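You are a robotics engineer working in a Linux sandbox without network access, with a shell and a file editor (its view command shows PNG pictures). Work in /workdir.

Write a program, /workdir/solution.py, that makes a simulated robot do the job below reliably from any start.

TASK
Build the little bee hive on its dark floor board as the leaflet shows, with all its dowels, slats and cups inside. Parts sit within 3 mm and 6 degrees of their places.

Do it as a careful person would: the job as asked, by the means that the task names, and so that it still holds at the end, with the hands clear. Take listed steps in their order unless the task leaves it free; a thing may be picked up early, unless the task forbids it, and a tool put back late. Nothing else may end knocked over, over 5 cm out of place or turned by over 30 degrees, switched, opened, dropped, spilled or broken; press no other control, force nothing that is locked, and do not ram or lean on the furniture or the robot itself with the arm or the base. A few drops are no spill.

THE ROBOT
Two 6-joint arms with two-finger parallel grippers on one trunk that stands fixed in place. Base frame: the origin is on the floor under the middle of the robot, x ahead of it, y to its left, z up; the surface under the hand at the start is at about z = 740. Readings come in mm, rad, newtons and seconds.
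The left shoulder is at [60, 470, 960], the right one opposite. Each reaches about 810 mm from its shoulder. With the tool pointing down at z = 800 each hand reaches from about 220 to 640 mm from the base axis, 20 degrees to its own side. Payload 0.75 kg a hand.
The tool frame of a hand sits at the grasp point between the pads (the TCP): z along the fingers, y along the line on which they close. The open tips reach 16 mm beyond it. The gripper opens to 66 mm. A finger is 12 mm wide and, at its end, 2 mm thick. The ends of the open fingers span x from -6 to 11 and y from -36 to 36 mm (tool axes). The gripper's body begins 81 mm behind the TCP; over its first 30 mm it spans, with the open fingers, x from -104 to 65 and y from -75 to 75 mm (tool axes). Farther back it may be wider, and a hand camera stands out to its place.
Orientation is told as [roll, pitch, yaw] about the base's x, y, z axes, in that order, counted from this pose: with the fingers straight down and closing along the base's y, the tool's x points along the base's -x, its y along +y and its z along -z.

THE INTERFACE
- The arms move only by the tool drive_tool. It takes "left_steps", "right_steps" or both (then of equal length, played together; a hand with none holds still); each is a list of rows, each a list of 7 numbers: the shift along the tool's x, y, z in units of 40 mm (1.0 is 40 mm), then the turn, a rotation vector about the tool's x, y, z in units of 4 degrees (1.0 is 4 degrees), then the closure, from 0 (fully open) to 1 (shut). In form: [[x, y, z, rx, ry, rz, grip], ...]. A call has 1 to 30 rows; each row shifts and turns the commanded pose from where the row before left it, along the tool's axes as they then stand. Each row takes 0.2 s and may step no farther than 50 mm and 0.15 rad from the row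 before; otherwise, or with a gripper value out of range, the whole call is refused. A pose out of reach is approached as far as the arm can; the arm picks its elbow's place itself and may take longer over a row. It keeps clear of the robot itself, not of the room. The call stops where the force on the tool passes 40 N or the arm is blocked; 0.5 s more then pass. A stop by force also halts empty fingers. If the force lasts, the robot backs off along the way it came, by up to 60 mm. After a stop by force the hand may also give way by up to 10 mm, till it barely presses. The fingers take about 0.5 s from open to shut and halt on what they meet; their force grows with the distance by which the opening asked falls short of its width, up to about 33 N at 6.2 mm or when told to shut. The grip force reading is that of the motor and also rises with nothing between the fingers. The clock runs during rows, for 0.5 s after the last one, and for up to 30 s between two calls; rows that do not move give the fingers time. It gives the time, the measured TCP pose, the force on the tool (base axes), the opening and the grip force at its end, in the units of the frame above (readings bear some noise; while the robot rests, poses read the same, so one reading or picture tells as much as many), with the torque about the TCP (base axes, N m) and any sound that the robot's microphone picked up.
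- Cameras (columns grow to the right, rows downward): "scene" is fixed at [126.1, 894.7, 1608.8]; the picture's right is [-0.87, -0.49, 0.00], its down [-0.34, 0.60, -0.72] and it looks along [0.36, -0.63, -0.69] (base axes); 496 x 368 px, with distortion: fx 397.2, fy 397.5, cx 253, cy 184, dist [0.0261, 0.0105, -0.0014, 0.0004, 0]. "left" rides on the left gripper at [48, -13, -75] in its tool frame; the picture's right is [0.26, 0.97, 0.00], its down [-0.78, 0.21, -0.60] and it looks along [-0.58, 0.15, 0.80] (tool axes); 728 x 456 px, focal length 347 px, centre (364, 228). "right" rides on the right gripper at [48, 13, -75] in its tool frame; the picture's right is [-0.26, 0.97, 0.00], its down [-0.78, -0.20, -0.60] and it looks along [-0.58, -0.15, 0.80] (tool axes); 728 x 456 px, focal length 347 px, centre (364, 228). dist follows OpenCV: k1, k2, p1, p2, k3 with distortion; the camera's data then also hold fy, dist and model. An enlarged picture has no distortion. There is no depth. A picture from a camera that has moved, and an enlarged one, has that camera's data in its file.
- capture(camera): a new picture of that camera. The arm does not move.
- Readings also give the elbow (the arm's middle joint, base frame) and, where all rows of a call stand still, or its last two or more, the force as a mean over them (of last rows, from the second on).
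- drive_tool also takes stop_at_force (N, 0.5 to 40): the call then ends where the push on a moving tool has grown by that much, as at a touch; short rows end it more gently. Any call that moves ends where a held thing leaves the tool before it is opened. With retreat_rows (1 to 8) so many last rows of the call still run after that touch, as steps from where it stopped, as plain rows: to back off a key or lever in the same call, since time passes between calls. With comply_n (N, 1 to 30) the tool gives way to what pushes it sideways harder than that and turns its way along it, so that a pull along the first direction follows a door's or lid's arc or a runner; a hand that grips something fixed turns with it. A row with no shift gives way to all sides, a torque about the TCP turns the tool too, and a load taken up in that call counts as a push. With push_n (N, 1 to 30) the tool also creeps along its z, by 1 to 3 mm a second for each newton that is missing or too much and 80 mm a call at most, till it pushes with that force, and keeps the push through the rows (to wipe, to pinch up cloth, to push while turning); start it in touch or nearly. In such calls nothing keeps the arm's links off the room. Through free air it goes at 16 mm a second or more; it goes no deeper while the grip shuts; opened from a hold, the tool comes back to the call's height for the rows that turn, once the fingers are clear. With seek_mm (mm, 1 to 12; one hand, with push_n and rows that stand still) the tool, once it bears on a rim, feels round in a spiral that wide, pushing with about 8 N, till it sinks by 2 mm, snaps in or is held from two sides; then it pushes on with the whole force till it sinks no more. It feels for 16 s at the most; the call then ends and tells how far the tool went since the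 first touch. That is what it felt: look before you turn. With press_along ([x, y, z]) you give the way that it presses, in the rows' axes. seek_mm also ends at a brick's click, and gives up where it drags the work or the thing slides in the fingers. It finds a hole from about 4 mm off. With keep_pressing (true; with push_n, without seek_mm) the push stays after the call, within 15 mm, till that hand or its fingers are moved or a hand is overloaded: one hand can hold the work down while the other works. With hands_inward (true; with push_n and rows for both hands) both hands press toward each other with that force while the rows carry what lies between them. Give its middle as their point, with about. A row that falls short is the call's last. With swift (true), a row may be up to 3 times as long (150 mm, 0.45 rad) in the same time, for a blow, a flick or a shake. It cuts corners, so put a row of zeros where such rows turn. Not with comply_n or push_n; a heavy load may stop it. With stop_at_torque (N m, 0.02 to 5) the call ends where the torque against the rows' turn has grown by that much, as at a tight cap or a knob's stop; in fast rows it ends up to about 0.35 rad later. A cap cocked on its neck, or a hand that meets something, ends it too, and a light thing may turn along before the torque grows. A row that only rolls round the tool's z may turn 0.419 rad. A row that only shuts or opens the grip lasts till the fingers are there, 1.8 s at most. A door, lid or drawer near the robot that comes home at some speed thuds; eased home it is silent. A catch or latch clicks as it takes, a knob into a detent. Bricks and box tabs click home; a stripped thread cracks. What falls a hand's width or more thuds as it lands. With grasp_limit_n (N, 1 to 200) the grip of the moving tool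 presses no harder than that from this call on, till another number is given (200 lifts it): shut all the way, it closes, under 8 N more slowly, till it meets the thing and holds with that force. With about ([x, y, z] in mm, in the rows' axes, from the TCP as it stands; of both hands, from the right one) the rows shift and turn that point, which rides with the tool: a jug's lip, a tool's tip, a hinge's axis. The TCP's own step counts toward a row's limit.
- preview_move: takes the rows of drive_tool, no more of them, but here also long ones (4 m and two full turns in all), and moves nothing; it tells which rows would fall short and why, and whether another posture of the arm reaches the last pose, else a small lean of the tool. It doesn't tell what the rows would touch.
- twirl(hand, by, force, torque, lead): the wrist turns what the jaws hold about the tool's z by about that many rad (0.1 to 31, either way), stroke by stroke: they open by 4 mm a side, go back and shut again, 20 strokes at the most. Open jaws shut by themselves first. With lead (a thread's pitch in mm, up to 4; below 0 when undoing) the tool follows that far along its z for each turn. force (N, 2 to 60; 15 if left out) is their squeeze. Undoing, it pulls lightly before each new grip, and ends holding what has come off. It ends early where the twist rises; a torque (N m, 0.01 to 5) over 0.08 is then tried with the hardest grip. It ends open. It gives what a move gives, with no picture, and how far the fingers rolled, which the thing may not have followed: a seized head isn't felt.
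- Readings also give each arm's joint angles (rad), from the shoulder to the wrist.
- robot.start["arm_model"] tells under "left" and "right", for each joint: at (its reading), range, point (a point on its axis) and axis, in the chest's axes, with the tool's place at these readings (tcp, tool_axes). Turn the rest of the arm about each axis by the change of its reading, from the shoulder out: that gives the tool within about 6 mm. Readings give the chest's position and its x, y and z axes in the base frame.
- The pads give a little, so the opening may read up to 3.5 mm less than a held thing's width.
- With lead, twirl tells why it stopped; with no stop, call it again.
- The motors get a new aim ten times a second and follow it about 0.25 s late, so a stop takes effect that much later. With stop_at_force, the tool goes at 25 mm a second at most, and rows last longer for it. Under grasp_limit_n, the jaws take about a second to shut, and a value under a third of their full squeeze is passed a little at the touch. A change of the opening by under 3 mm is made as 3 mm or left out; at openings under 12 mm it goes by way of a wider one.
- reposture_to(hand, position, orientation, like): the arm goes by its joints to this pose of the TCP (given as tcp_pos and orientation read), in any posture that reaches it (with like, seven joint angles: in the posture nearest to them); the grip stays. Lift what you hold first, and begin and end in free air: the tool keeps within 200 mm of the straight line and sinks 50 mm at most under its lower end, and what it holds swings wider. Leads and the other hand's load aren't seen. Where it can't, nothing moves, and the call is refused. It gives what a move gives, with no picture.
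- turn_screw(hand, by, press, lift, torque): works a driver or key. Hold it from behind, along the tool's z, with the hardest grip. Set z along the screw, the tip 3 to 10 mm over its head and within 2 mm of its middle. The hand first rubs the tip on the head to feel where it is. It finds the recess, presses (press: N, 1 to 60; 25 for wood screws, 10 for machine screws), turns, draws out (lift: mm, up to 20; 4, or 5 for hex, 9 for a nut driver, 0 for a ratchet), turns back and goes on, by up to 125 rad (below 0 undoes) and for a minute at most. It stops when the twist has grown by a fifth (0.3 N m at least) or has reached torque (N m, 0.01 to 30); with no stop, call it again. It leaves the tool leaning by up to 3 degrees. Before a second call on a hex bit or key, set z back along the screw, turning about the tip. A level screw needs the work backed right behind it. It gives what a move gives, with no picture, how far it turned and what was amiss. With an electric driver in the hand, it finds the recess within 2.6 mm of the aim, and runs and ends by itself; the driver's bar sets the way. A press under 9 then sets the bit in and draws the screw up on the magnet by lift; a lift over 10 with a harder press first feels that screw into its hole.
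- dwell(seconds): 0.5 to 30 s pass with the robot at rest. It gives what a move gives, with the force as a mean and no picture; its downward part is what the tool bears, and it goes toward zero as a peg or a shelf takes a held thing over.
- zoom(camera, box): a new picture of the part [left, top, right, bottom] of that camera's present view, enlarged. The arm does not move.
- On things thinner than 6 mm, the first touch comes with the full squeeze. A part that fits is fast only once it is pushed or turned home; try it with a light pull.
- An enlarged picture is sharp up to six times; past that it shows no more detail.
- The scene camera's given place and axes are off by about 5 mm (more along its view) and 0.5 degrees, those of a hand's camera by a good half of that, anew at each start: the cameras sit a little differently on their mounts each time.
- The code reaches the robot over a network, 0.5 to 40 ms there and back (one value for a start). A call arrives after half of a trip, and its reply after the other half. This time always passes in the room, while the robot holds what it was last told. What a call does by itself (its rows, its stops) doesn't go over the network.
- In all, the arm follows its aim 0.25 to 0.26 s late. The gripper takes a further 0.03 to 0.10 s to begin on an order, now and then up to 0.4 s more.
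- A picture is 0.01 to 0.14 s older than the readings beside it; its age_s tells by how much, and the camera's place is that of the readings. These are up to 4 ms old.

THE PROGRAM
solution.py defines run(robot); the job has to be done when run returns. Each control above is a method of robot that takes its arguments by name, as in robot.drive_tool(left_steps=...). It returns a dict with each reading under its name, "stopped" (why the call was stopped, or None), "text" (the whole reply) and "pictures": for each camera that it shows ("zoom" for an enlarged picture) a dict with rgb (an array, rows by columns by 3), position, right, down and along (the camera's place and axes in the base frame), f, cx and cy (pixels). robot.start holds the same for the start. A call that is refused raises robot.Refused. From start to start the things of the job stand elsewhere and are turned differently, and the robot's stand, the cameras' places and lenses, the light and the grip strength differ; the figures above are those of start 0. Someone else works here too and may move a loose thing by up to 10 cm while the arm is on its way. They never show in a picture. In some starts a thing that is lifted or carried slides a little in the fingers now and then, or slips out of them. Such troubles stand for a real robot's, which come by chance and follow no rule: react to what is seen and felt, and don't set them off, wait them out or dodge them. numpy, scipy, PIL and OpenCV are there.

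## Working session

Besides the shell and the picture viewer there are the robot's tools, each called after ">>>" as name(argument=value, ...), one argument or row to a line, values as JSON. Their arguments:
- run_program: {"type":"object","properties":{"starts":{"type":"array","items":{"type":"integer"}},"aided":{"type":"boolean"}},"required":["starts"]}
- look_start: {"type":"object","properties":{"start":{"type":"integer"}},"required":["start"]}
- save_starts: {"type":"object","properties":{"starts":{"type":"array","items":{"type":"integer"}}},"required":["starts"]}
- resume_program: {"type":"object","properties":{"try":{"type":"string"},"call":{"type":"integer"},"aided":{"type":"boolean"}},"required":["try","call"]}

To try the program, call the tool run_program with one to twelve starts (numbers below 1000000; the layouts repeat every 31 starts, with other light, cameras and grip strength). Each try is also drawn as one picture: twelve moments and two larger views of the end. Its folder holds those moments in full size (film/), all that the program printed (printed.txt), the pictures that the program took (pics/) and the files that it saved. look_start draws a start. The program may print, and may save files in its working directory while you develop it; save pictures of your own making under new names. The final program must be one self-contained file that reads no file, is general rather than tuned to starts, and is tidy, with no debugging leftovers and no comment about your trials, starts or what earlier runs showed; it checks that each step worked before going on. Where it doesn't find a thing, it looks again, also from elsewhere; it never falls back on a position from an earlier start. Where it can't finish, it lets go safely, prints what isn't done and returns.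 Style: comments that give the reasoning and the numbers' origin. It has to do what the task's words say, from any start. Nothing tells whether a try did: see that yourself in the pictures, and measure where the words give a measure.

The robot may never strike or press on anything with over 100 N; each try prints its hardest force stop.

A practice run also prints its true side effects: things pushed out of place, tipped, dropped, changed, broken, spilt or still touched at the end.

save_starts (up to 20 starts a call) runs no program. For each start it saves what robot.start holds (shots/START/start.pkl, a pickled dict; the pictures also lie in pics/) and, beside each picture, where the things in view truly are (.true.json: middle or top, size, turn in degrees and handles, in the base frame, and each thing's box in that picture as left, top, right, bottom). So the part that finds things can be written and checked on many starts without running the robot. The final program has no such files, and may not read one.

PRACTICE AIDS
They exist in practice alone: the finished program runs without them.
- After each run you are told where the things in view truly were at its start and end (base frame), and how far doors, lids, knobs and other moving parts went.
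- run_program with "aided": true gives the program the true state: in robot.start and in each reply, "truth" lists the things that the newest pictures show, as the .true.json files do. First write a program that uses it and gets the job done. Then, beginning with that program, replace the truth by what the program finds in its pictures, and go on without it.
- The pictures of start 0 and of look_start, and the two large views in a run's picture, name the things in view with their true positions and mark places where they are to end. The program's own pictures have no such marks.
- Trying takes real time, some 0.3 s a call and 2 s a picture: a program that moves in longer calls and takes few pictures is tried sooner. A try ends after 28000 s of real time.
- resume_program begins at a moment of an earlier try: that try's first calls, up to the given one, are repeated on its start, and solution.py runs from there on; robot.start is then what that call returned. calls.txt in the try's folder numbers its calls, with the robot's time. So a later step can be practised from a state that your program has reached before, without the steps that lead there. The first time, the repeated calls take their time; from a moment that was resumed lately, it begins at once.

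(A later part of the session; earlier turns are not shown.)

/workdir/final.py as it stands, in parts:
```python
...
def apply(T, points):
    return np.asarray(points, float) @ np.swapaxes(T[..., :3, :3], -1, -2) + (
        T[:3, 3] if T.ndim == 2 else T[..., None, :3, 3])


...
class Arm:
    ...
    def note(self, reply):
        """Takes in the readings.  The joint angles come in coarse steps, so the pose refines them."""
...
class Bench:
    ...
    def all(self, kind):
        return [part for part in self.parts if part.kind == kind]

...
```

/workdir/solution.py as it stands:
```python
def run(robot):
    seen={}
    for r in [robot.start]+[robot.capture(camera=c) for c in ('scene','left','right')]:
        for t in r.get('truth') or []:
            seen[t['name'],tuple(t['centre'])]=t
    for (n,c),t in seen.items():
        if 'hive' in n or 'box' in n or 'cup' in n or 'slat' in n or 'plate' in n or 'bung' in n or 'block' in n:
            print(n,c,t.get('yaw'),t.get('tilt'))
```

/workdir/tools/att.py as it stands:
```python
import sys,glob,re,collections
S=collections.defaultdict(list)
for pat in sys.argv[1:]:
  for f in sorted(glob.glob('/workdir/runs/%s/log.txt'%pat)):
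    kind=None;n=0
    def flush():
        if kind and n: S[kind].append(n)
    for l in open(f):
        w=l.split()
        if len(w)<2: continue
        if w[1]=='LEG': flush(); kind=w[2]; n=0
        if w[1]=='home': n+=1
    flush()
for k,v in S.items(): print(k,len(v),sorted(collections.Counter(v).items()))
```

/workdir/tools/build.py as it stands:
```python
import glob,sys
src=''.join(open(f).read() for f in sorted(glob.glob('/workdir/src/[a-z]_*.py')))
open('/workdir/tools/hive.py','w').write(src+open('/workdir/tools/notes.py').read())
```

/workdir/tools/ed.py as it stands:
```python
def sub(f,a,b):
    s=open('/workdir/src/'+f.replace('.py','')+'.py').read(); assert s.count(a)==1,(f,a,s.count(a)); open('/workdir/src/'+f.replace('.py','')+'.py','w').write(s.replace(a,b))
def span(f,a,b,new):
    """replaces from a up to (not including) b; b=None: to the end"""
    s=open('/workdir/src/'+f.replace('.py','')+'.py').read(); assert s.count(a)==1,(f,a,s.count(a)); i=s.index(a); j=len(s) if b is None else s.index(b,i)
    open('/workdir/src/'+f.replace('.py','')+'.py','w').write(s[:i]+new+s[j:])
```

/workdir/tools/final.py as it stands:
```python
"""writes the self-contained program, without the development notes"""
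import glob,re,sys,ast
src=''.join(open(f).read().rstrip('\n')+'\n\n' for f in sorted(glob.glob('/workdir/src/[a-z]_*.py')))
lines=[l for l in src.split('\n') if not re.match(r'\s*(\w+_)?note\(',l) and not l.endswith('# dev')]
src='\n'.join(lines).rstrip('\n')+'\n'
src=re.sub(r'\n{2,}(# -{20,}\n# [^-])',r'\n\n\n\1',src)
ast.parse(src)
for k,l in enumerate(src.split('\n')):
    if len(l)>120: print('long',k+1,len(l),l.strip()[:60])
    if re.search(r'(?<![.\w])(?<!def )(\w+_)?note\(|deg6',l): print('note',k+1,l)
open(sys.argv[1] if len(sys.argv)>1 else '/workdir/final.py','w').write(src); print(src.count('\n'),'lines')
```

```bash
cd /workdir && cat /tmp/fp.py; python3 /tmp/fp.py 039 0 3 7 9 2>&1 | cut -c1-170 | head -150
```

```text
import sys,re
for s in sys.argv[2:]:
    L=open('/workdir/runs/%s_start%s/log.txt'%(sys.argv[1],s)).read().split('\n'); best=None; sc=None; n=0; out=[]
    for l in L:
        w=l.split()
        if len(w)<2: continue
        if w[1]=='score':
            if best: out.append('%s:%.2f/%d'%(sc,best[1],best[0]))
            sc=w[2]; best=None
        elif w[1]=='confirm':
            if best is None or float(w[-1])>best[0]: best=(float(w[-1]),float(w[-2]))
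        else:
            if best: out.append('%s:%.2f/%d'%(sc,best[1],best[0])); best=None
            if out and int(w[0])>75: print(s,w[0],re.sub(r'FOUND (\w+) \[.*?\]',r'\1',' '.join(w[1:])) if w[1]=='FOUND' else 'none',' '.join(out[-5:]))
            out=[]
0 93 dowel [470.6 468.2 745.0] lean 90.1 1.3:0.82/37
0 99 dowel [471.8 497.9 745.0] lean 90.1 0.8:0.71/74
0 122 dowel [375.8 571.1 745.1] lean 90.0 1.2:0.80/107
0 147 dowel [414.2 582.9 740.0] lean 0.0 0.7:0.75/96
0 172 cup [ 496.9 -250.1 754.0] lean 90.0 1.3:0.64/19
0 178 cup [545.8 -66.2 757.4] lean 91.3 1.4:0.42/-36 1.3:0.42/-36 0.5:0.35/-73 0.6:0.37/-60 0.3:0.71/3
0 184 cup [497.9 -94.7 766.0] lean 90.0 0.6:0.35/-65 0.4:0.44/-33 0.5:0.38/-21 0.5:0.41/-18 0.4:0.50/-8
0 192 none 0.4:0.41/-30 0.4:0.70/25 0.4:0.38/-35 0.4:0.35/-55 0.4:0.34/-69
0 193 cup [ 606.6 -155.3 807.6] lean 123.0 0.8:0.39/-27 0.7:0.36/-32 0.6:0.38/-30 0.7:0.39/-28 0.6:0.51/-4
0 199 cup [519.0 497.4 804.7] lean 94.1 0.9:0.38/-30 0.7:0.36/-34 0.5:0.39/-26 0.5:0.86/6
0 206 cup [541.5 472.2 806.2] lean 94.0 0.9:0.39/-28 0.7:0.37/-31 0.7:0.38/-28 0.4:0.39/-25 0.6:0.38/-2
0 217 cup [529.8 446.4 801.1] lean 2.5 0.9:0.39/-32 0.9:0.41/-28 0.4:0.37/-34 0.4:0.16/-57 0.7:0.60/4
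0 225 cup [557.0 522.6 789.2] lean 1.7 0.9:0.39/-32 0.9:0.38/-36 0.7:0.35/-41 0.6:0.34/-43 0.5:0.53/6
0 233 cup [553.9 427.9 803.3] lean 5.2 0.9:0.42/-27 0.6:0.38/-35 0.5:0.31/-47 0.5:0.43/-20 0.5:0.68/6
0 244 cup [537.4 410.5 820.0] lean 92.1 0.8:0.39/-33 0.8:0.36/-38 0.5:0.72/-1
0 252 cup [543.3 -72.9 754.6] lean 90.8 0.5:0.52/-5
0 259 cup [549.8 -74.1 752.2] lean 97.7 0.4:0.43/-35 0.4:0.28/-78 0.4:0.31/-67 0.3:0.30/-71 0.5:0.59/1
0 268 none 0.4:0.38/-44 0.4:0.28/-75 0.5:0.62/26 0.3:0.29/-91 0.6:0.45/-29
0 269 cup [ 506.7 -235.7 754.1] lean 90.1 0.9:0.57/23
0 278 none 1.2:0.42/-26 1.0:0.37/-37 0.5:0.37/-36 0.7:0.47/-20 0.6:0.44/-23
0 281 cup [ 796.6 -415.4 754.0] lean 90.0 1.3:0.35/-42 1.2:0.36/-38 0.9:0.50/-7
0 289 none 1.3:0.35/-42 1.1:0.38/-34 0.7:0.36/-41 0.8:0.36/-39 0.7:0.36/-39
0 361 bung [563.2 365.8 746.8] lean 72.0 1.4:0.89/62
0 367 bung [563.8 366.6 746.8] lean 71.9 1.6:0.80/107
0 390 bung [441.8 430.6 746.7] lean 71.9 1.5:0.77/90
0 414 bung [392.3 537.1 740.2] lean 0.3 0.7:0.89/142
0 436 plate [536.7 492.2 755.2] lean 7.6 0.3:0.47/-17 0.4:0.65/33
0 442 plate [508.1 483.0 740.0] lean 0.3 0.7:0.50/-22 1.0:0.57/23
0 448 plate [520.4 501.0 811.0] lean 97.4 0.7:0.44/-24 0.6:0.46/-27 0.3:0.52/54 0.4:0.33/-50 0.6:0.57/21
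0 454 plate [545.9 479.6 769.8] lean 89.9 0.5:0.73/71
0 476 dowel [604.2 57.4 745.0] lean 90.0 1.2:0.81/34
0 482 dowel [601.0 56.3 745.1] lean 89.9 1.6:0.81/115
0 512 dowel [ 403.6 -129.6 754.9] lean 121.6 0.8:0.62/1
0 518 dowel [ 393.5 -131.1 750.9] lean 88.3 1.1:0.71/48
0 543 dowel [ 338.1 -164.4 744.9] lean 90.0 1.0:0.61/34
0 549 slat [ 274.6 -141.8 746.4] lean 6.0 1.2:0.89/-13
0 560 none 0.4:0.41/-3
0 567 slat [ 275.7 -145.2 753.4] lean 21.4 0.7:0.55/-23 0.6:0.69/-16
0 573 slat [ 316.4 -222.4 740.0] lean 0.0 0.5:0.40/-14 0.7:0.68/-7
0 581 none 1:0.46/-11 1:0.46/-11 1:0.46/-11 1:0.46/-11 1:0.46/-11
0 584 none 1:0.45/-12 1:0.45/-12 1:0.45/-12 1:0.45/-12 1:0.45/-12
0 587 none 1:0.57/4 1:0.57/4 1:0.57/4 1:0.57/4 1:0.57/4
0 590 none 1:0.56/-3 1:0.56/-3 1:0.56/-3 1:0.56/-3 1:0.56/-3
0 593 none 1:0.56/6 1:0.56/6 1:0.56/6 1:0.56/6 1:0.56/6
0 595 none 1:0.56/-9 1:0.56/-9 1:0.56/-9 1:0.56/-9 1:0.56/-9
0 647 none 1:0.68/40 2.1:0.47/0 2.1:0.60/19
0 651 none 1.3:0.42/-35 1.1:0.45/-28 0.4:0.39/-35
0 683 slat [ 297.7 -186.1 750.4] lean 3.7 1.4:0.80/38
3 93 dowel [390.7 48.9 745.0] lean 90.0 1.3:0.64/21
3 99 dowel [392.0 19.8 745.1] lean 90.0 1.5:0.66/53
3 127 dowel [ 391.3 -104.9 740.1] lean 0.0 0.9:0.80/116
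3 149 cup [ 456.1 -258.7 754.0] lean 90.0 1.2:0.91/68
3 155 cup [ 473.9 -277.3 754.1] lean 90.0 1.0:0.90/147
3 179 cup [ 428.5 -326.6 754.0] lean 89.9 1.1:0.86/131
3 204 cup [ 439.0 -316.8 740.2] lean 0.1 1.7:0.85/155
3 231 bung [446.4 447.2 767.0] lean 180.0 0.5:0.90/63
3 243 none 0.5:0.46/-16
3 327 plate [488.5 340.3 766.4] lean 119.1 1.7:0.80/92
3 333 plate [488.8 340.6 766.5] lean 119.3 1.6:0.84/257
3 356 plate [448.4 384.5 766.5] lean 119.2 1.7:0.91/295
3 380 plate [389.5 488.9 741.3] lean 40.2 1.4:0.78/219
3 404 plate [356.1 504.3 766.6] lean 119.2 0.7:0.91/292
3 426 plate [387.4 472.1 766.6] lean 119.5 1.9:0.94/324
3 448 plate [367.3 513.6 741.5] lean 40.5 1.4:0.84/270
3 471 plate [362.1 592.2 766.5] lean 119.5 0.8:0.88/199
3 501 plate [369.4 607.3 741.2] lean 40.2 1.8:0.90/320
3 524 plate [367.3 583.4 740.0] lean 0.3 1.6:0.85/322
3 546 dowel [482.8 272.8 745.0] lean 90.0 1.4:0.73/39
3 552 dowel [482.7 272.1 745.0] lean 90.0 1.2:0.84/129
3 574 dowel [456.3 522.6 745.0] lean 90.0 1.3:0.69/70
3 598 dowel [462.4 535.6 740.0] lean 0.1 0.6:0.82/125
3 620 dowel [419.2 347.1 745.0] lean 90.0 1.5:0.87/64
3 626 dowel [419.2 345.8 745.1] lean 90.1 0.8:0.78/104
3 652 dowel [343.4 227.0 740.2] lean 0.1 1.0:0.85/129
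7 92 dowel [535.3 588.7 740.0] lean 0.0 1.2:0.53/3
7 98 dowel [538.5 601.5 745.0] lean 90.0 0.4:0.78/59
7 122 cup [ 488.9 -317.9 740.0] lean 0.0 1.3:0.81/59
7 128 cup [ 489.1 -317.6 740.1] lean 0.1 1.6:0.89/168
7 152 bung [668.5 416.4 767.0] lean 179.9 0.9:0.95/76
7 158 bung [667.5 416.7 767.1] lean 179.9 0.8:0.81/118
7 207 bung [342.4 517.6 746.8] lean 71.9 0.8:0.87/102
7 229 bung [343.5 511.4 740.2] lean 0.1 0.4:0.92/157
7 253 plate [451.5 317.1 766.4] lean 118.9 1.6:0.63/39
7 259 plate [525.3 309.6 742.5] lean 89.8 1.6:0.89/395
7 283 plate [342.1 71.7 784.0] lean 115.4 0.9:0.42/-40 0.6:0.37/-62 0.6:0.50/-38 0.5:0.37/-65 0.4:0.56/59
7 291 plate [361.6 96.6 766.4] lean 119.1 1.8:0.81/123
7 297 plate [361.5 95.8 766.6] lean 119.3 1.8:0.84/238
7 322 plate [351.5 127.2 741.5] lean 40.6 1.4:0.75/197
7 347 plate [357.3 170.9 784.5] lean 122.8 1.4:0.50/-11 1.0:0.49/-11 0.7:0.47/-21 0.6:0.57/27
7 355 plate [352.2 203.2 760.0] lean 90.0 1.8:0.51/-5
7 361 plate [325.6 181.0 741.2] lean 39.9 1.6:0.59/39
7 374 plate [331.6 164.7 740.0] lean 0.0 1.8:0.50/-7
7 380 plate [312.0 201.4 741.9] lean 41.3 1.5:0.52/-4 1.2:0.59/11 1.3:0.59/12 1.0:0.60/15
7 393 plate [335.4 145.1 776.3] lean 102.5 1.8:0.48/-11 1.8:0.43/-34 1.7:0.42/-23 1.7:0.46/-27 1.2:0.53/6
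7 399 plate [296.1 158.0 742.5] lean 90.0 1.7:0.53/10 1.6:0.47/-26 1.3:0.45/-39 1.1:0.55/14 0.6:0.78/59
7 407 plate [328.3 146.7 762.5] lean 91.4 1.8:0.65/49
7 413 plate [352.2 170.4 766.6] lean 119.0 1.6:0.64/50
7 435 dowel [408.9 45.9 745.0] lean 90.0 1.5:0.76/44
7 441 dowel [385.8 25.2 745.1] lean 90.1 1.4:0.85/114
7 454 plate [332.2 162.7 741.7] lean 41.0 1.8:0.44/-24 1.7:0.43/-33 1.7:0.50/-8
7 460 plate [344.2 195.4 756.6] lean 80.5 1.8:0.47/-29 1.6:0.47/-29 1.3:0.40/-76 1.2:0.58/53
7 485 plate [339.3 273.4 759.9] lean 90.0 1.3:0.88/301
7 510 plate [346.5 133.0 740.0] lean 0.0 1.6:0.78/220
7 533 dowel [522.2 532.2 745.0] lean 90.0 1.3:0.91/75
7 539 dowel [522.1 531.9 745.1] lean 90.1 1.1:0.91/151
7 561 dowel [374.8 430.6 745.0] lean 90.0 1.3:0.77/95
7 585 dowel [489.2 299.9 740.0] lean 0.1 1.3:0.83/20 0.9:0.84/129
9 94 dowel [444.6 334.7 745.0] lean 90.0 1.4:0.72/27
9 100 dowel [437.7 303.7 745.0] lean 89.9 1.4:0.72/77
9 122 dowel [358.3 500.8 745.0] lean 90.0 1.3:0.77/103
9 145 dowel [390.5 583.5 740.0] lean 0.0 0.9:0.89/151
9 169 cup [ 359.2 -291.6 754.0] lean 90.1 0.7:0.73/15
9 175 cup [ 356.7 -290.8 754.1] lean 89.9 1.5:0.90/157
9 198 cup [ 369.8 -329.9 754.1] lean 90.0 1.6:0.93/137
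9 223 cup [ 370.8 -340.3 740.2] lean 0.1 1.7:0.85/155
9 246 bung [490.7 303.3 752.0] lean 90.0 1.2:1.00/93
9 252 bung [490.9 302.4 752.1] lean 89.9 0.5:0.74/88
9 275 bung [468.5 262.5 746.9] lean 71.8 0.9:0.82/112
9 299 bung [462.3 276.0 740.0] lean 0.3 0.7:0.90/145
9 325 plate [ 433.0 -178.8 741.7] lean 41.0 1.8:0.54/13
9 331 plate [ 452.8 -149.5 753.8] lean 93.1 0.9:0.48/-26 0.9:0.33/-86 0.8:0.34/-129 0.5:0.53/15 0.9:0.56/-3
9 355 plate [ 430.3 -175.1 741.6] lean 40.8 1.5:0.51/-7
9 361 plate [ 424.7 -138.9 791.1] lean 105.5 0.8:0.40/-40 0.8:0.51/8 0.8:0.34/-115 0.5:0.55/40 0.8:0.55/30
9 369 plate [ 421.9 -149.3 740.1] lean 0.5 1.8:0.56/17
9 376 plate [ 427.4 -139.8 766.5] lean 119.0 0.9:0.55/13 0.9:0.60/40
9 384 plate [ 416.0 -136.9 766.5] lean 119.0 1.8:0.50/-7
9 390 plate [ 437.3 -170.9 741.7] lean 41.0 1.5:0.65/130
9 403 plate [ 432.0 -137.8 766.5] lean 119.0 1.7:0.86/135
9 409 plate [ 432.0 -137.2 766.7] lean 119.2 1.7:0.93/320
9 431 plate [ 383.2 -160.5 766.6] lean 119.5 1.9:0.88/292
9 437 slat [ 337.8 -121.0 751.5] lean 0.6 1.3:0.95/-6
9 460 plate [ 456.5 -195.5 741.5] lean 40.5 1.7:0.80/228
9 482 dowel [493.3 441.3 745.0] lean 90.0 1.4:0.82/50
9 488 dowel [493.2 441.5 745.0] lean 90.1 1.5:0.77/94
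9 513 plate [ 462.7 -222.9 740.1] lean 0.6 1.6:0.88/356
9 536 dowel [339.2 574.9 745.0] lean 90.0 1.4:0.74/84
9 560 dowel [414.6 536.0 740.0] lean 0.0 0.9:0.84/129
9 585 dowel [511.5 448.0 745.0] lean 90.0 1.6:0.86/56
9 591 dowel [510.3 417.6 745.1] lean 90.1 1.4:0.81/110
9 614 dowel [473.2 360.3 745.0] lean 90.0 1.4:0.82/122
9 639 dowel [463.9 370.7 740.0] lean 0.1 1.1:0.80/115
```

```bash
cd /workdir && awk '$1>=296 && $1<=362' runs/040_start203/log.txt | grep -av "  move" | cut -c1-190 | head -80
```

```text
297   see pick ho79/115 fl96/63 sl87/124 re79/105
297    slid [-0.1  0.1 -0.7 -0.7 -0.6  0.1]
297 CHECKPOINT picked t=438 cpu=41
298 travel left 23 [ 0.8  1.7 -0.8 -0.2 -0.0  0.1]
299   see run ne89/436 ho88/185 fl96/38 tr87/10 sl89/132 sl88/81 sl81/97 do79/17
299    slid [-0.3 -0.1 -0.4 -0.6  0.4 -0.2]
299  ways [36.0 36.0 30.0 30.0]
302   see attempt ne88/309 ho89/225 sl91/122 sl89/94 sl76/107
302    slid [-0.0 -0.1 -0.3 -0.3  0.2 -0.0]
302  rim [-0.7  0.4 -0.0  0.3  0.5  0.1] F [0.0 0.3 1.6] h 18.2
307  swept [-1.4  0.2  9.0 -9.8 -2.1 -0.2] F [-3.0  3.6  3.5] h 12.6
308  in [ 0.2 -0.8  7.3 -0.2 -0.3 -0.3] F [-5.2  4.0  3.9] h 7.6
310   see attempt ne90/410 ho89/170 sl87/125 sl86/82 sl74/100
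310    slid [-0.0 -0.1 -0.8 -0.3  1.0 -0.1]
310  home [ 0.0 -1.0  8.0  0.2  0.7 -0.2] F [-5.4  4.3 12.8] h 8.9
311  ways [36.0 36.0 30.0 30.0]
314   see attempt ne90/415 ho89/118 fl100/32 sl83/134 sl85/91 sl77/108
314    slid [-0.8  0.0  0.3 -0.3  0.1 -0.1]
314  rim [ 1.5 -0.8 -0.1 -0.1  0.2  0.2] F [ 0.6 -0.3  0.2] h 18.7
319  swept [-2.6 -5.5  9.6  9.6 -2.3 -0.5] F [-2.5  0.9  2.5] h 13.4
320  in [-2.7 -2.9  5.7 -0.0  0.3 -0.4] F [ 4.4 -4.2  1.4] h 6.1
322   see attempt ne87/397 ho90/175 sl87/106 sl86/75 sl74/92 pl88/28
322    slid [ 0.1 -0.1 -0.7 -0.2  3.2  0.4]
322  home [-3.5 -3.3  4.9 -0.1  3.3 -1.0] F [-2.3  0.7 11.5] h 9.0
323  ways [36.0 36.0 30.0 30.0]
326   see attempt ne88/355 ho85/228 sl89/116 sl93/72 sl80/84 pl80/77
326    slid [-0.2 -0.1 -0.4 -0.1 -0.2  0.1]
326  rim [-0.1  0.9  0.1  0.2 -0.2 -0.2] F [ 1.3 -0.6  1.5] h 18.8
331  swept [-1.1  0.6  7.1 -9.7  2.4 -0.5] F [ 3.5 -2.3 -0.5] h 11.0
332  in [-0.8  0.6  7.2 -0.1  0.1  0.1] F [-4.6  4.9  5.0] h 7.3
334   see attempt ne90/393 ho89/167 sl89/99 sl86/68 sl73/85 pl68/61
334    slid [-0.3 -0.1 -0.7 -0.3  7.6  0.1]
334  home [-4.2  0.3 -1.2  0.4  7.7  0.2] F [-2.8  1.6  4.5] h 8.3
335  ways [36.0 36.0 30.0 30.0]
338   see attempt ne90/464 ho89/133 fl92/35 sl87/109 sl87/72 sl79/91 do80/37
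338    slid [ 0.8 -0.0 -0.1 -0.2  0.3  0.1]
338  rim [-1.1  0.9 -1.2  0.4  0.3 -0.1] F [ 0.4 -0.3  1.1] h 18.2
343  swept [-3.3 -3.3  4.9 10.0  2.8  0.3] F [ 4.0 -4.6  1.3] h 9.3
344  in [-3.6 -3.0  6.4 -0.2  0.3 -0.5] F [ 3.8 -5.6  1.6] h 6.8
346   see attempt ne90/364 ho86/176 sl93/107 sl87/71 sl76/93 pl94/19
346    slid [ 0.7 -0.1 -0.7 -0.2  2.3  0.3]
346  home [-5.0 -1.3  6.3  0.0  2.3 -1.5] F [-4.1  0.5 11.7] h 9.1
347  ways [36.0 36.0 30.0 30.0]
350   see attempt ne88/272 ho92/194 sl91/109 sl89/101 sl69/97
350    slid [ 0.3 -0.1 -0.2 -0.1 -0.0  0.1]
350  rim [ 0.8 -0.4 -0.3  0.2  0.0 -0.2] F [-0.9 -0.2  1.4] h 18.6
355  swept [ -1.3   0.6   9.7 -10.1  -2.1   0.2] F [-4.3  3.4  4.5] h 13.3
356  in [-0.7 -0.9  7.0 -0.4 -0.1 -0.0] F [-4.3  3.4  4.7] h 7.1
358   see attempt ne89/330 ho89/180 sl90/107 sl86/84 sl75/102
358    slid [-0.1 -0.0 -0.1 -0.1  1.9  0.0]
358  home [ 0.7 -1.4  6.8 -0.2  1.5  0.1] F [-0.4  1.2 12.3] h 8.7
359 TROUBLE the slat doesn't go in
361 travel left 19 [-0.3  0.1  0.6 -0.2  0.0  0.2]
362   see set_down ne100/22 fl96/79 sl86/112
362    slid [-0.1 -0.0  0.1 -0.1  0.3  0.0]
```

```bash
cd /workdir && awk '$1>=272 && $1<=337' runs/040_start209/log.txt | grep -av "  move" | cut -c1-190 | head -70;  python3 tools/att.py 040 2>&1 | head -30
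```

```text
273   see pick li106/68 ho92/46 fl64/6 sl86/100 re78/231
273    slid [-0.4  0.6 -1.7  0.2 -0.8 -0.1]
273 CHECKPOINT picked t=375 cpu=36
274 travel left 22 [ 2.1  2.2 -0.2  0.2 -0.2  0.3]
275   see run ne82/213 ho94/185 fl90/25 sl85/97 sl90/110 sl81/150
275    slid [-0.1 -0.0 -0.5  0.0 -0.2 -0.1]
275  ways [36.0 36.0 30.0 30.0]
278   see attempt ne82/173 ho90/209 sl83/98 sl86/137 sl71/104
278    slid [ 0.0 -0.0 -0.2  0.0 -0.3 -0.0]
278  rim [-0.2 -1.4 -0.1 -0.2 -0.3 -0.1] F [ 0.0 -0.4  2.2] h 19.4
283  swept [ -2.4   1.7   7.2 -10.2  -1.9   0.3] F [-1.5  0.8  0.4] h 10.6
284  in [0.3 2.1 5.7 0.3 0.3 0.2] F [-4.8  5.1  1.5] h 6.2
286   see attempt ne81/195 ho93/148 sl97/98 sl83/130 sl69/117
286    slid [-0.1 -0.0 -0.4 -0.1 -1.4 -0.2]
286  home [ 1.7  0.8  3.0 -0.1 -1.7  0.4] F [ 1.5 -0.7  2.8] h 5.0
287  ways [36.0 36.0 30.0 30.0]
290   see attempt ne86/227 ho92/105 fl96/32 sl87/98 sl87/111 sl78/148
290    slid [-0.0 -0.0 -0.1 -0.1 -0.1  0.0]
290  rim [-2.0 -0.1  0.2  0.1  0.0  0.1] F [-0.2 -0.9  0.8] h 19.2
295  swept [-1.9  0.1  4.9  9.9 -1.5  0.0] F [-4.8  5.0 -0.1] h 7.8
296  in [-1.8 -0.9  5.2  0.1  0.2 -0.4] F [ 3.8 -4.3  1.1] h 5.4
298   see attempt ne81/196 ho92/150 sl97/98 sl86/128 sl70/116
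298    slid [-0.4 -0.0 -0.2 -0.0 -2.1  0.1]
298  home [ 0.2 -0.1  3.2 -0.3 -2.2 -0.3] F [-1.4  0.8  7.7] h 5.9
299  ways [36.0 36.0 30.0 29.6]
302   see attempt ne81/187 ho90/201 sl83/98 sl93/129 sl76/109
302    slid [ 0.2 -0.1 -0.2 -0.2  0.1 -0.0]
302  rim [-0.7 -0.3 -0.3  0.4  0.4 -0.2] F [-0.9  0.7  1.4] h 19.1
307  swept [ 1.0  1.8  9.9 -9.8  1.9 -0.1] F [-1.9  2.3 -0.1] h 13.2
308  in [ 0.5  3.3  7.7 -0.3  0.3  0.3] F [-4.4  4.7  2.3] h 8.0
309   see attempt ne83/199 ho93/149 sl95/97 sl92/120 sl72/132
309    slid [ 0.1 -0.0 -0.1 -0.1  0.6  0.2]
309  home [-0.8  2.2  7.9 -0.2  1.0 -0.6] F [-4.4  4.7  2.3] h 9.1
310  ways [36.0 36.0 30.0 30.0]
313   see attempt ne86/279 ho89/88 fl95/31 sl77/98 sl91/106 sl80/142
313    slid [ 0.2  0.0  0.1 -0.4 -0.0  0.1]
313  rim [-2.4  1.3 -1.0  0.7  0.4  0.0] F [-3.1  3.6 -0.2] h 18.6
314  rim [ 1.3  0.4  1.5 -0.3 -0.4 -0.0] F [0.9 0.2 1.9] h 19.9
319  swept [ 0.2 -3.3  8.3  9.5  1.9  0.1] F [ 6.4 -7.4  0.9] h 11.6
320  in [-1.2 -1.4  7.3 -0.2  0.5  0.4] F [ 4.9 -4.0  2.0] h 7.9
322   see attempt ne83/198 ho93/154 fl88/8 sl92/98 sl88/131 sl75/121
322    slid [-0.0 -0.0 -0.5  0.2  0.8 -0.1]
322  home [-0.7 -1.9  7.6 -0.9  0.9  0.5] F [-1.7 -0.2 13.0] h 8.8
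323  ways [36.0 36.0 30.0 30.0]
326   see attempt ne80/173 ho91/204 sl84/98 sl92/135 sl77/103
326    slid [ 0.1 -0.1 -0.1  0.0 -0.1  0.0]
326  rim [-0.8 -0.0  0.3 -0.0  0.0  0.0] F [0.1 0.0 1.0] h 19.2
331  swept [ -3.1   1.3   6.3 -10.1  -1.6   0.4] F [-3.9  2.6  3.0] h 9.2
332  in [-1.1  1.1  6.7 -0.2 -0.2  0.1] F [-3.3  4.6  1.9] h 7.0
334   see attempt ne81/192 ho93/152 sl92/96 sl89/128 sl75/117
334    slid [-0.0 -0.0 -0.2 -0.2 -2.4 -0.3]
334  home [ 1.2  1.1  3.9 -0.2 -2.9  1.3] F [-0.3  1.6  6.6] h 7.4
335 TROUBLE the slat doesn't go in
```

```bash
cd /workdir && cat > /tmp/sl.py <<'E'
import sys,glob,re,collections
tot=collections.defaultdict(list)
for d in sorted(glob.glob('/workdir/runs/'+sys.argv[1]+'_start*')):
    cur=None; rows=[]
    for l in open(d+'/log.txt',errors='ignore'):
        w=l.split()
        if len(w)<2: continue
        if w[1]=='LEG':
            cur=[w[2],w[3],w[4],w[6],0,re.findall(r'\[.*?\]',l)[-1],w[0]]; rows.append(cur)
        elif w[1]=='home' and cur: cur[4]+=1
    for r in rows:
        if r[2]=='True': tot[r[0],r[1]].append(r[4])
    print(d[-8:],' | '.join('%s %s t%s x%d %s'%(r[6],r[1][0],r[3],r[4],r[5]) for r in rows if r[0]==sys.argv[2] and r[2]=='True'))
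for k,v in sorted(tot.items()): print(k,len(v),dict(sorted(collections.Counter(v).items())))
E
python3 /tmp/sl.py '0[34][60]' slat | cut -c1-210
```

```text
_start65 
start127 209 l t20 x1 [552.6  56.3 821.3] | 245 r t46 x1 [551.0  20.5 821.2] | 274 r t35 x1 [550.3 -18.2 821.3]
_start20 194 l t10 x2 [495.7 102.1 820.9] | 261 l t20 x1 [494.5  65.2 821.0] | 292 r t41 x1 [494.3  30.3 821.1]
_start21 180 l t20 x0 [554.3 208.4 821.2] | 190 l t20 x1 [554.4 208.3 821.1] | 218 l t28 x1 [552.2 172.7 821.3] | 252 l t35 x1 [551.7 137.2 821.4]
_start22 208 l t20 x1 [498.3  47.5 821.1] | 239 r t35 x1 [495.3  12.2 821.1] | 269 r t28 x1 [495.0 -25.7 821.4]
_start23 175 l t20 x2 [498.9 148.0 821.2] | 215 l t20 x1 [495.3 111.3 821.2] | 267 l t28 x3 [494.2  75.3 821.2]
_start24 176 l t20 x1 [503.0 211.8 821.5] | 204 l t28 x1 [501.2 175.8 821.5] | 249 l t10 x5 [499.7 139.1 821.5] | 342 l t28 x3 [499.8 139.7 821.3]
_start25 187 r t41 x1 [497.4  47.6 821.1] | 221 r t35 x1 [495.8  10.6 821.2] | 249 r t20 x1 [494.7 -27.5 821.3]
_start26 173 l t20 x1 [502.2 154.3 820.9] | 219 l t10 x2 [500.8 118.1 821.0] | 282 l t10 x1 [500.1  82.0 821.2]
_start27 185 l t35 x1 [591.0 146.9 821.1] | 213 l t41 x3 [588.3 111.6 821.1] | 285 l t20 x1 [586.6  76.1 821.3]
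_start28 217 l t28 x2 [551.1  53.3 820.9] | 259 r t41 x1 [549.3  18.2 821.2] | 288 r t35 x1 [548.8 -20.3 821.3]
_start29 237 l t20 x1 [516.7  61.9 821.1] | 268 r t35 x1 [516.4  26.9 821.3] | 297 r t20 x1 [517.1 -11.6 821.4]
_start30 178 l t20 x1 [506.8 158.3 821.3] | 223 l t10 x2 [503.7 121.7 821.2] | 282 l t20 x1 [503.4  84.4 821.3]
start127 198 l t28 x1 [540.8  52.5 821.4] | 230 r t46 x1 [540.1  17.6 821.3] | 259 r t35 x1 [539.3 -20.9 821.4]
start200 196 l t20 x1 [557.7 100.0 821.2] | 245 l t28 x1 [555.0  64.3 821.3] | 292 l t20 x1 [554.0  28.2 821.3]
start201 189 r t41 x1 [557.9   6.2 821.2] | 217 r t35 x1 [556.7 -31.7 821.3] | 245 r t-20 x2 [555.8 -68.8 821.4]
start202 201 l t20 x1 [559.4 107.6 821.1] | 259 l t28 x1 [557.1  72.1 821.3] | 291 r t46 x1 [556.8  36.3 821.4]
start203 184 l t10 x2 [508.4 208.4 821.1] | 224 l t20 x2 [505.5 172.9 821.2] | 284 l t-0 x5 [505.6 137.4 821.2] | 373 l t20 x1 [508.2 135.6 821.2]
start204 175 l t20 x1 [554.0 200.6 820.9] | 203 l t20 x3 [551.0 164.7 821.0] | 255 l t35 x2 [550.5 128.5 821.1]
start205 176 l t35 x1 [541.5 105.7 821.1] | 223 l t28 x2 [539.0  70.3 821.2] | 265 r t46 x1 [537.9  33.9 821.3]
start206 197 l t10 x1 [498.6 101.7 821.2] | 260 l t20 x1 [497.1  65.3 821.3] | 292 r t41 x1 [496.4  29.8 821.3]
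start207 181 l t20 x0 [563.5 207.4 821.1] | 189 l t35 x1 [563.7 207.2 821.1] | 217 l t28 x1 [561.0 171.0 821.2] | 263 l t20 x2 [561.2 136.1 821.2]
start208 201 l t20 x1 [503.9  49.5 821.1] | 232 r t35 x1 [500.7  14.6 821.4] | 261 r t28 x1 [500.6 -23.7 821.4]
start209 183 l t20 x1 [506.8 151.9 821.0] | 211 l t28 x1 [502.6 115.7 821.1] | 259 l t20 x5 [501.9  79.2 821.1] | 350 l t10 x1 [501.7  79.6 821.0]
_start25 194 r t46 x1 [507.3  47.2 821.1] | 224 r t35 x1 [504.7  10.6 821.3] | 252 r t10 x0 [503.8 -26.2 821.4] | 274 r t28 x1 [503.8 -26.6 821.4]
('brood', 'left') 33 {0: 5, 1: 21, 2: 2, 3: 2, 5: 3}
('brood', 'right') 3 {1: 3}
('bung', 'left') 23 {1: 23}
('cup', 'left') 37 {0: 1, 1: 36}
('cup', 'right') 10 {1: 10}
('dowel', 'left') 133 {0: 4, 1: 129}
('dowel', 'right') 15 {0: 2, 1: 13}
('honey', 'left') 9 {1: 9}
('honey', 'right') 14 {1: 13, 2: 1}
('lid', 'left') 7 {0: 1, 1: 6}
('lid', 'right') 17 {1: 17}
('nest', 'left') 24 {1: 21, 2: 1, 3: 1, 5: 1}
('plate', 'left') 24 {0: 1, 1: 23}
('plate', 'right') 1 {1: 1}
('slat', 'left') 52 {0: 2, 1: 33, 2: 10, 3: 4, 5: 3}
('slat', 'right') 26 {0: 1, 1: 24, 2: 1}
```

```bash
cd /workdir && grep -n "elif aligned:" -A8 src/g_bench.py | cut -c1-160; sed -n '/^def run/,$p' src/j_job.py
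```

```text
111:        elif aligned:
112-            guesses = candidates(shape, stances, palettes, allowed, 2 * wanted + 2 + 2 * fallen, self.rng)
113-            guesses.sort(key=lambda guess: way(guess[1]) / 250 - guess[0])
114-            least += 0.04 * len(views)
115-        else:                   # as yet the views don't agree with one another: each makes its own guess
116-            guesses = [guess for p in palettes for guess in candidates(shape, stances, [p], allowed, 1, self.rng)]
117-            guesses = sorted(guesses, key=lambda guess: -guess[0])[:4]
118-        off = 2 + np.ptp(shape.cloud[:, :2], axis=0).mean() / 20 + 15 * (not aligned)
119-        for score, T in guesses:
def run(robot):
    builder, steps = Builder(robot), list(STEPS)
    try:
        builder.survey()
        checkpoint_note(builder, steps)
        while steps:
            if steps[0][0] in ("brood", "lid"):     # the small parts have just pushed their box about
                builder.square_up()
            builder.put_in(*steps[0])
            del steps[0]
            checkpoint_note(builder, steps)
        astray = [kind for kind, off in builder.square_up().items() if off > 3]
        print("Not done: bringing the %s within 3 mm." % " and ".join(astray) if astray else "The hive is built.")
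    except Trouble as trouble:
        note("FAILED", trouble)
        left = ["%s on the %s" % step[:2] for step in steps] + ["squaring up the stack"]
        print("Stopped, as %s.  Not done: %s." % (trouble, ", ".join(left)))
    try:
        builder.finish()
    except Trouble as trouble:
        print("Not done: clearing the hands away, as %s." % trouble)
```

```bash
cd /workdir && python3 - <<'E'
import sys; sys.path.insert(0,'tools')
from ed import sub
sub('g_bench','''            least += 0.04 * len(views)
''','''            least += 0.04 * len(views)
            # Colours aren't judged in front of a known part, so there the edges alone have to tell.
            if sure and all(score <= least for score, _ in guesses):
                guesses = [(1, former)] * int(abs(apply(former, shape.cloud)[:, 2].min() - level) < 4)
''')
sub('j_job','''    except Trouble as trouble:
        note("FAILED", trouble)
''','''    except Exception as trouble:                    # whatever it was, the hands still have to be cleared
        note("FAILED", __import__("traceback").format_exc())
''')
sub('j_job','''    except Trouble as trouble:
        print("Not done: clearing''','''    except Exception as trouble:
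        note("FAILED", __import__("traceback").format_exc())
        print("Not done: clearing''')
E
python3 tools/build.py; python3 tools/final.py; python3 -c "import final" && cp final.py solution.py
```

```text
2314 lines
```

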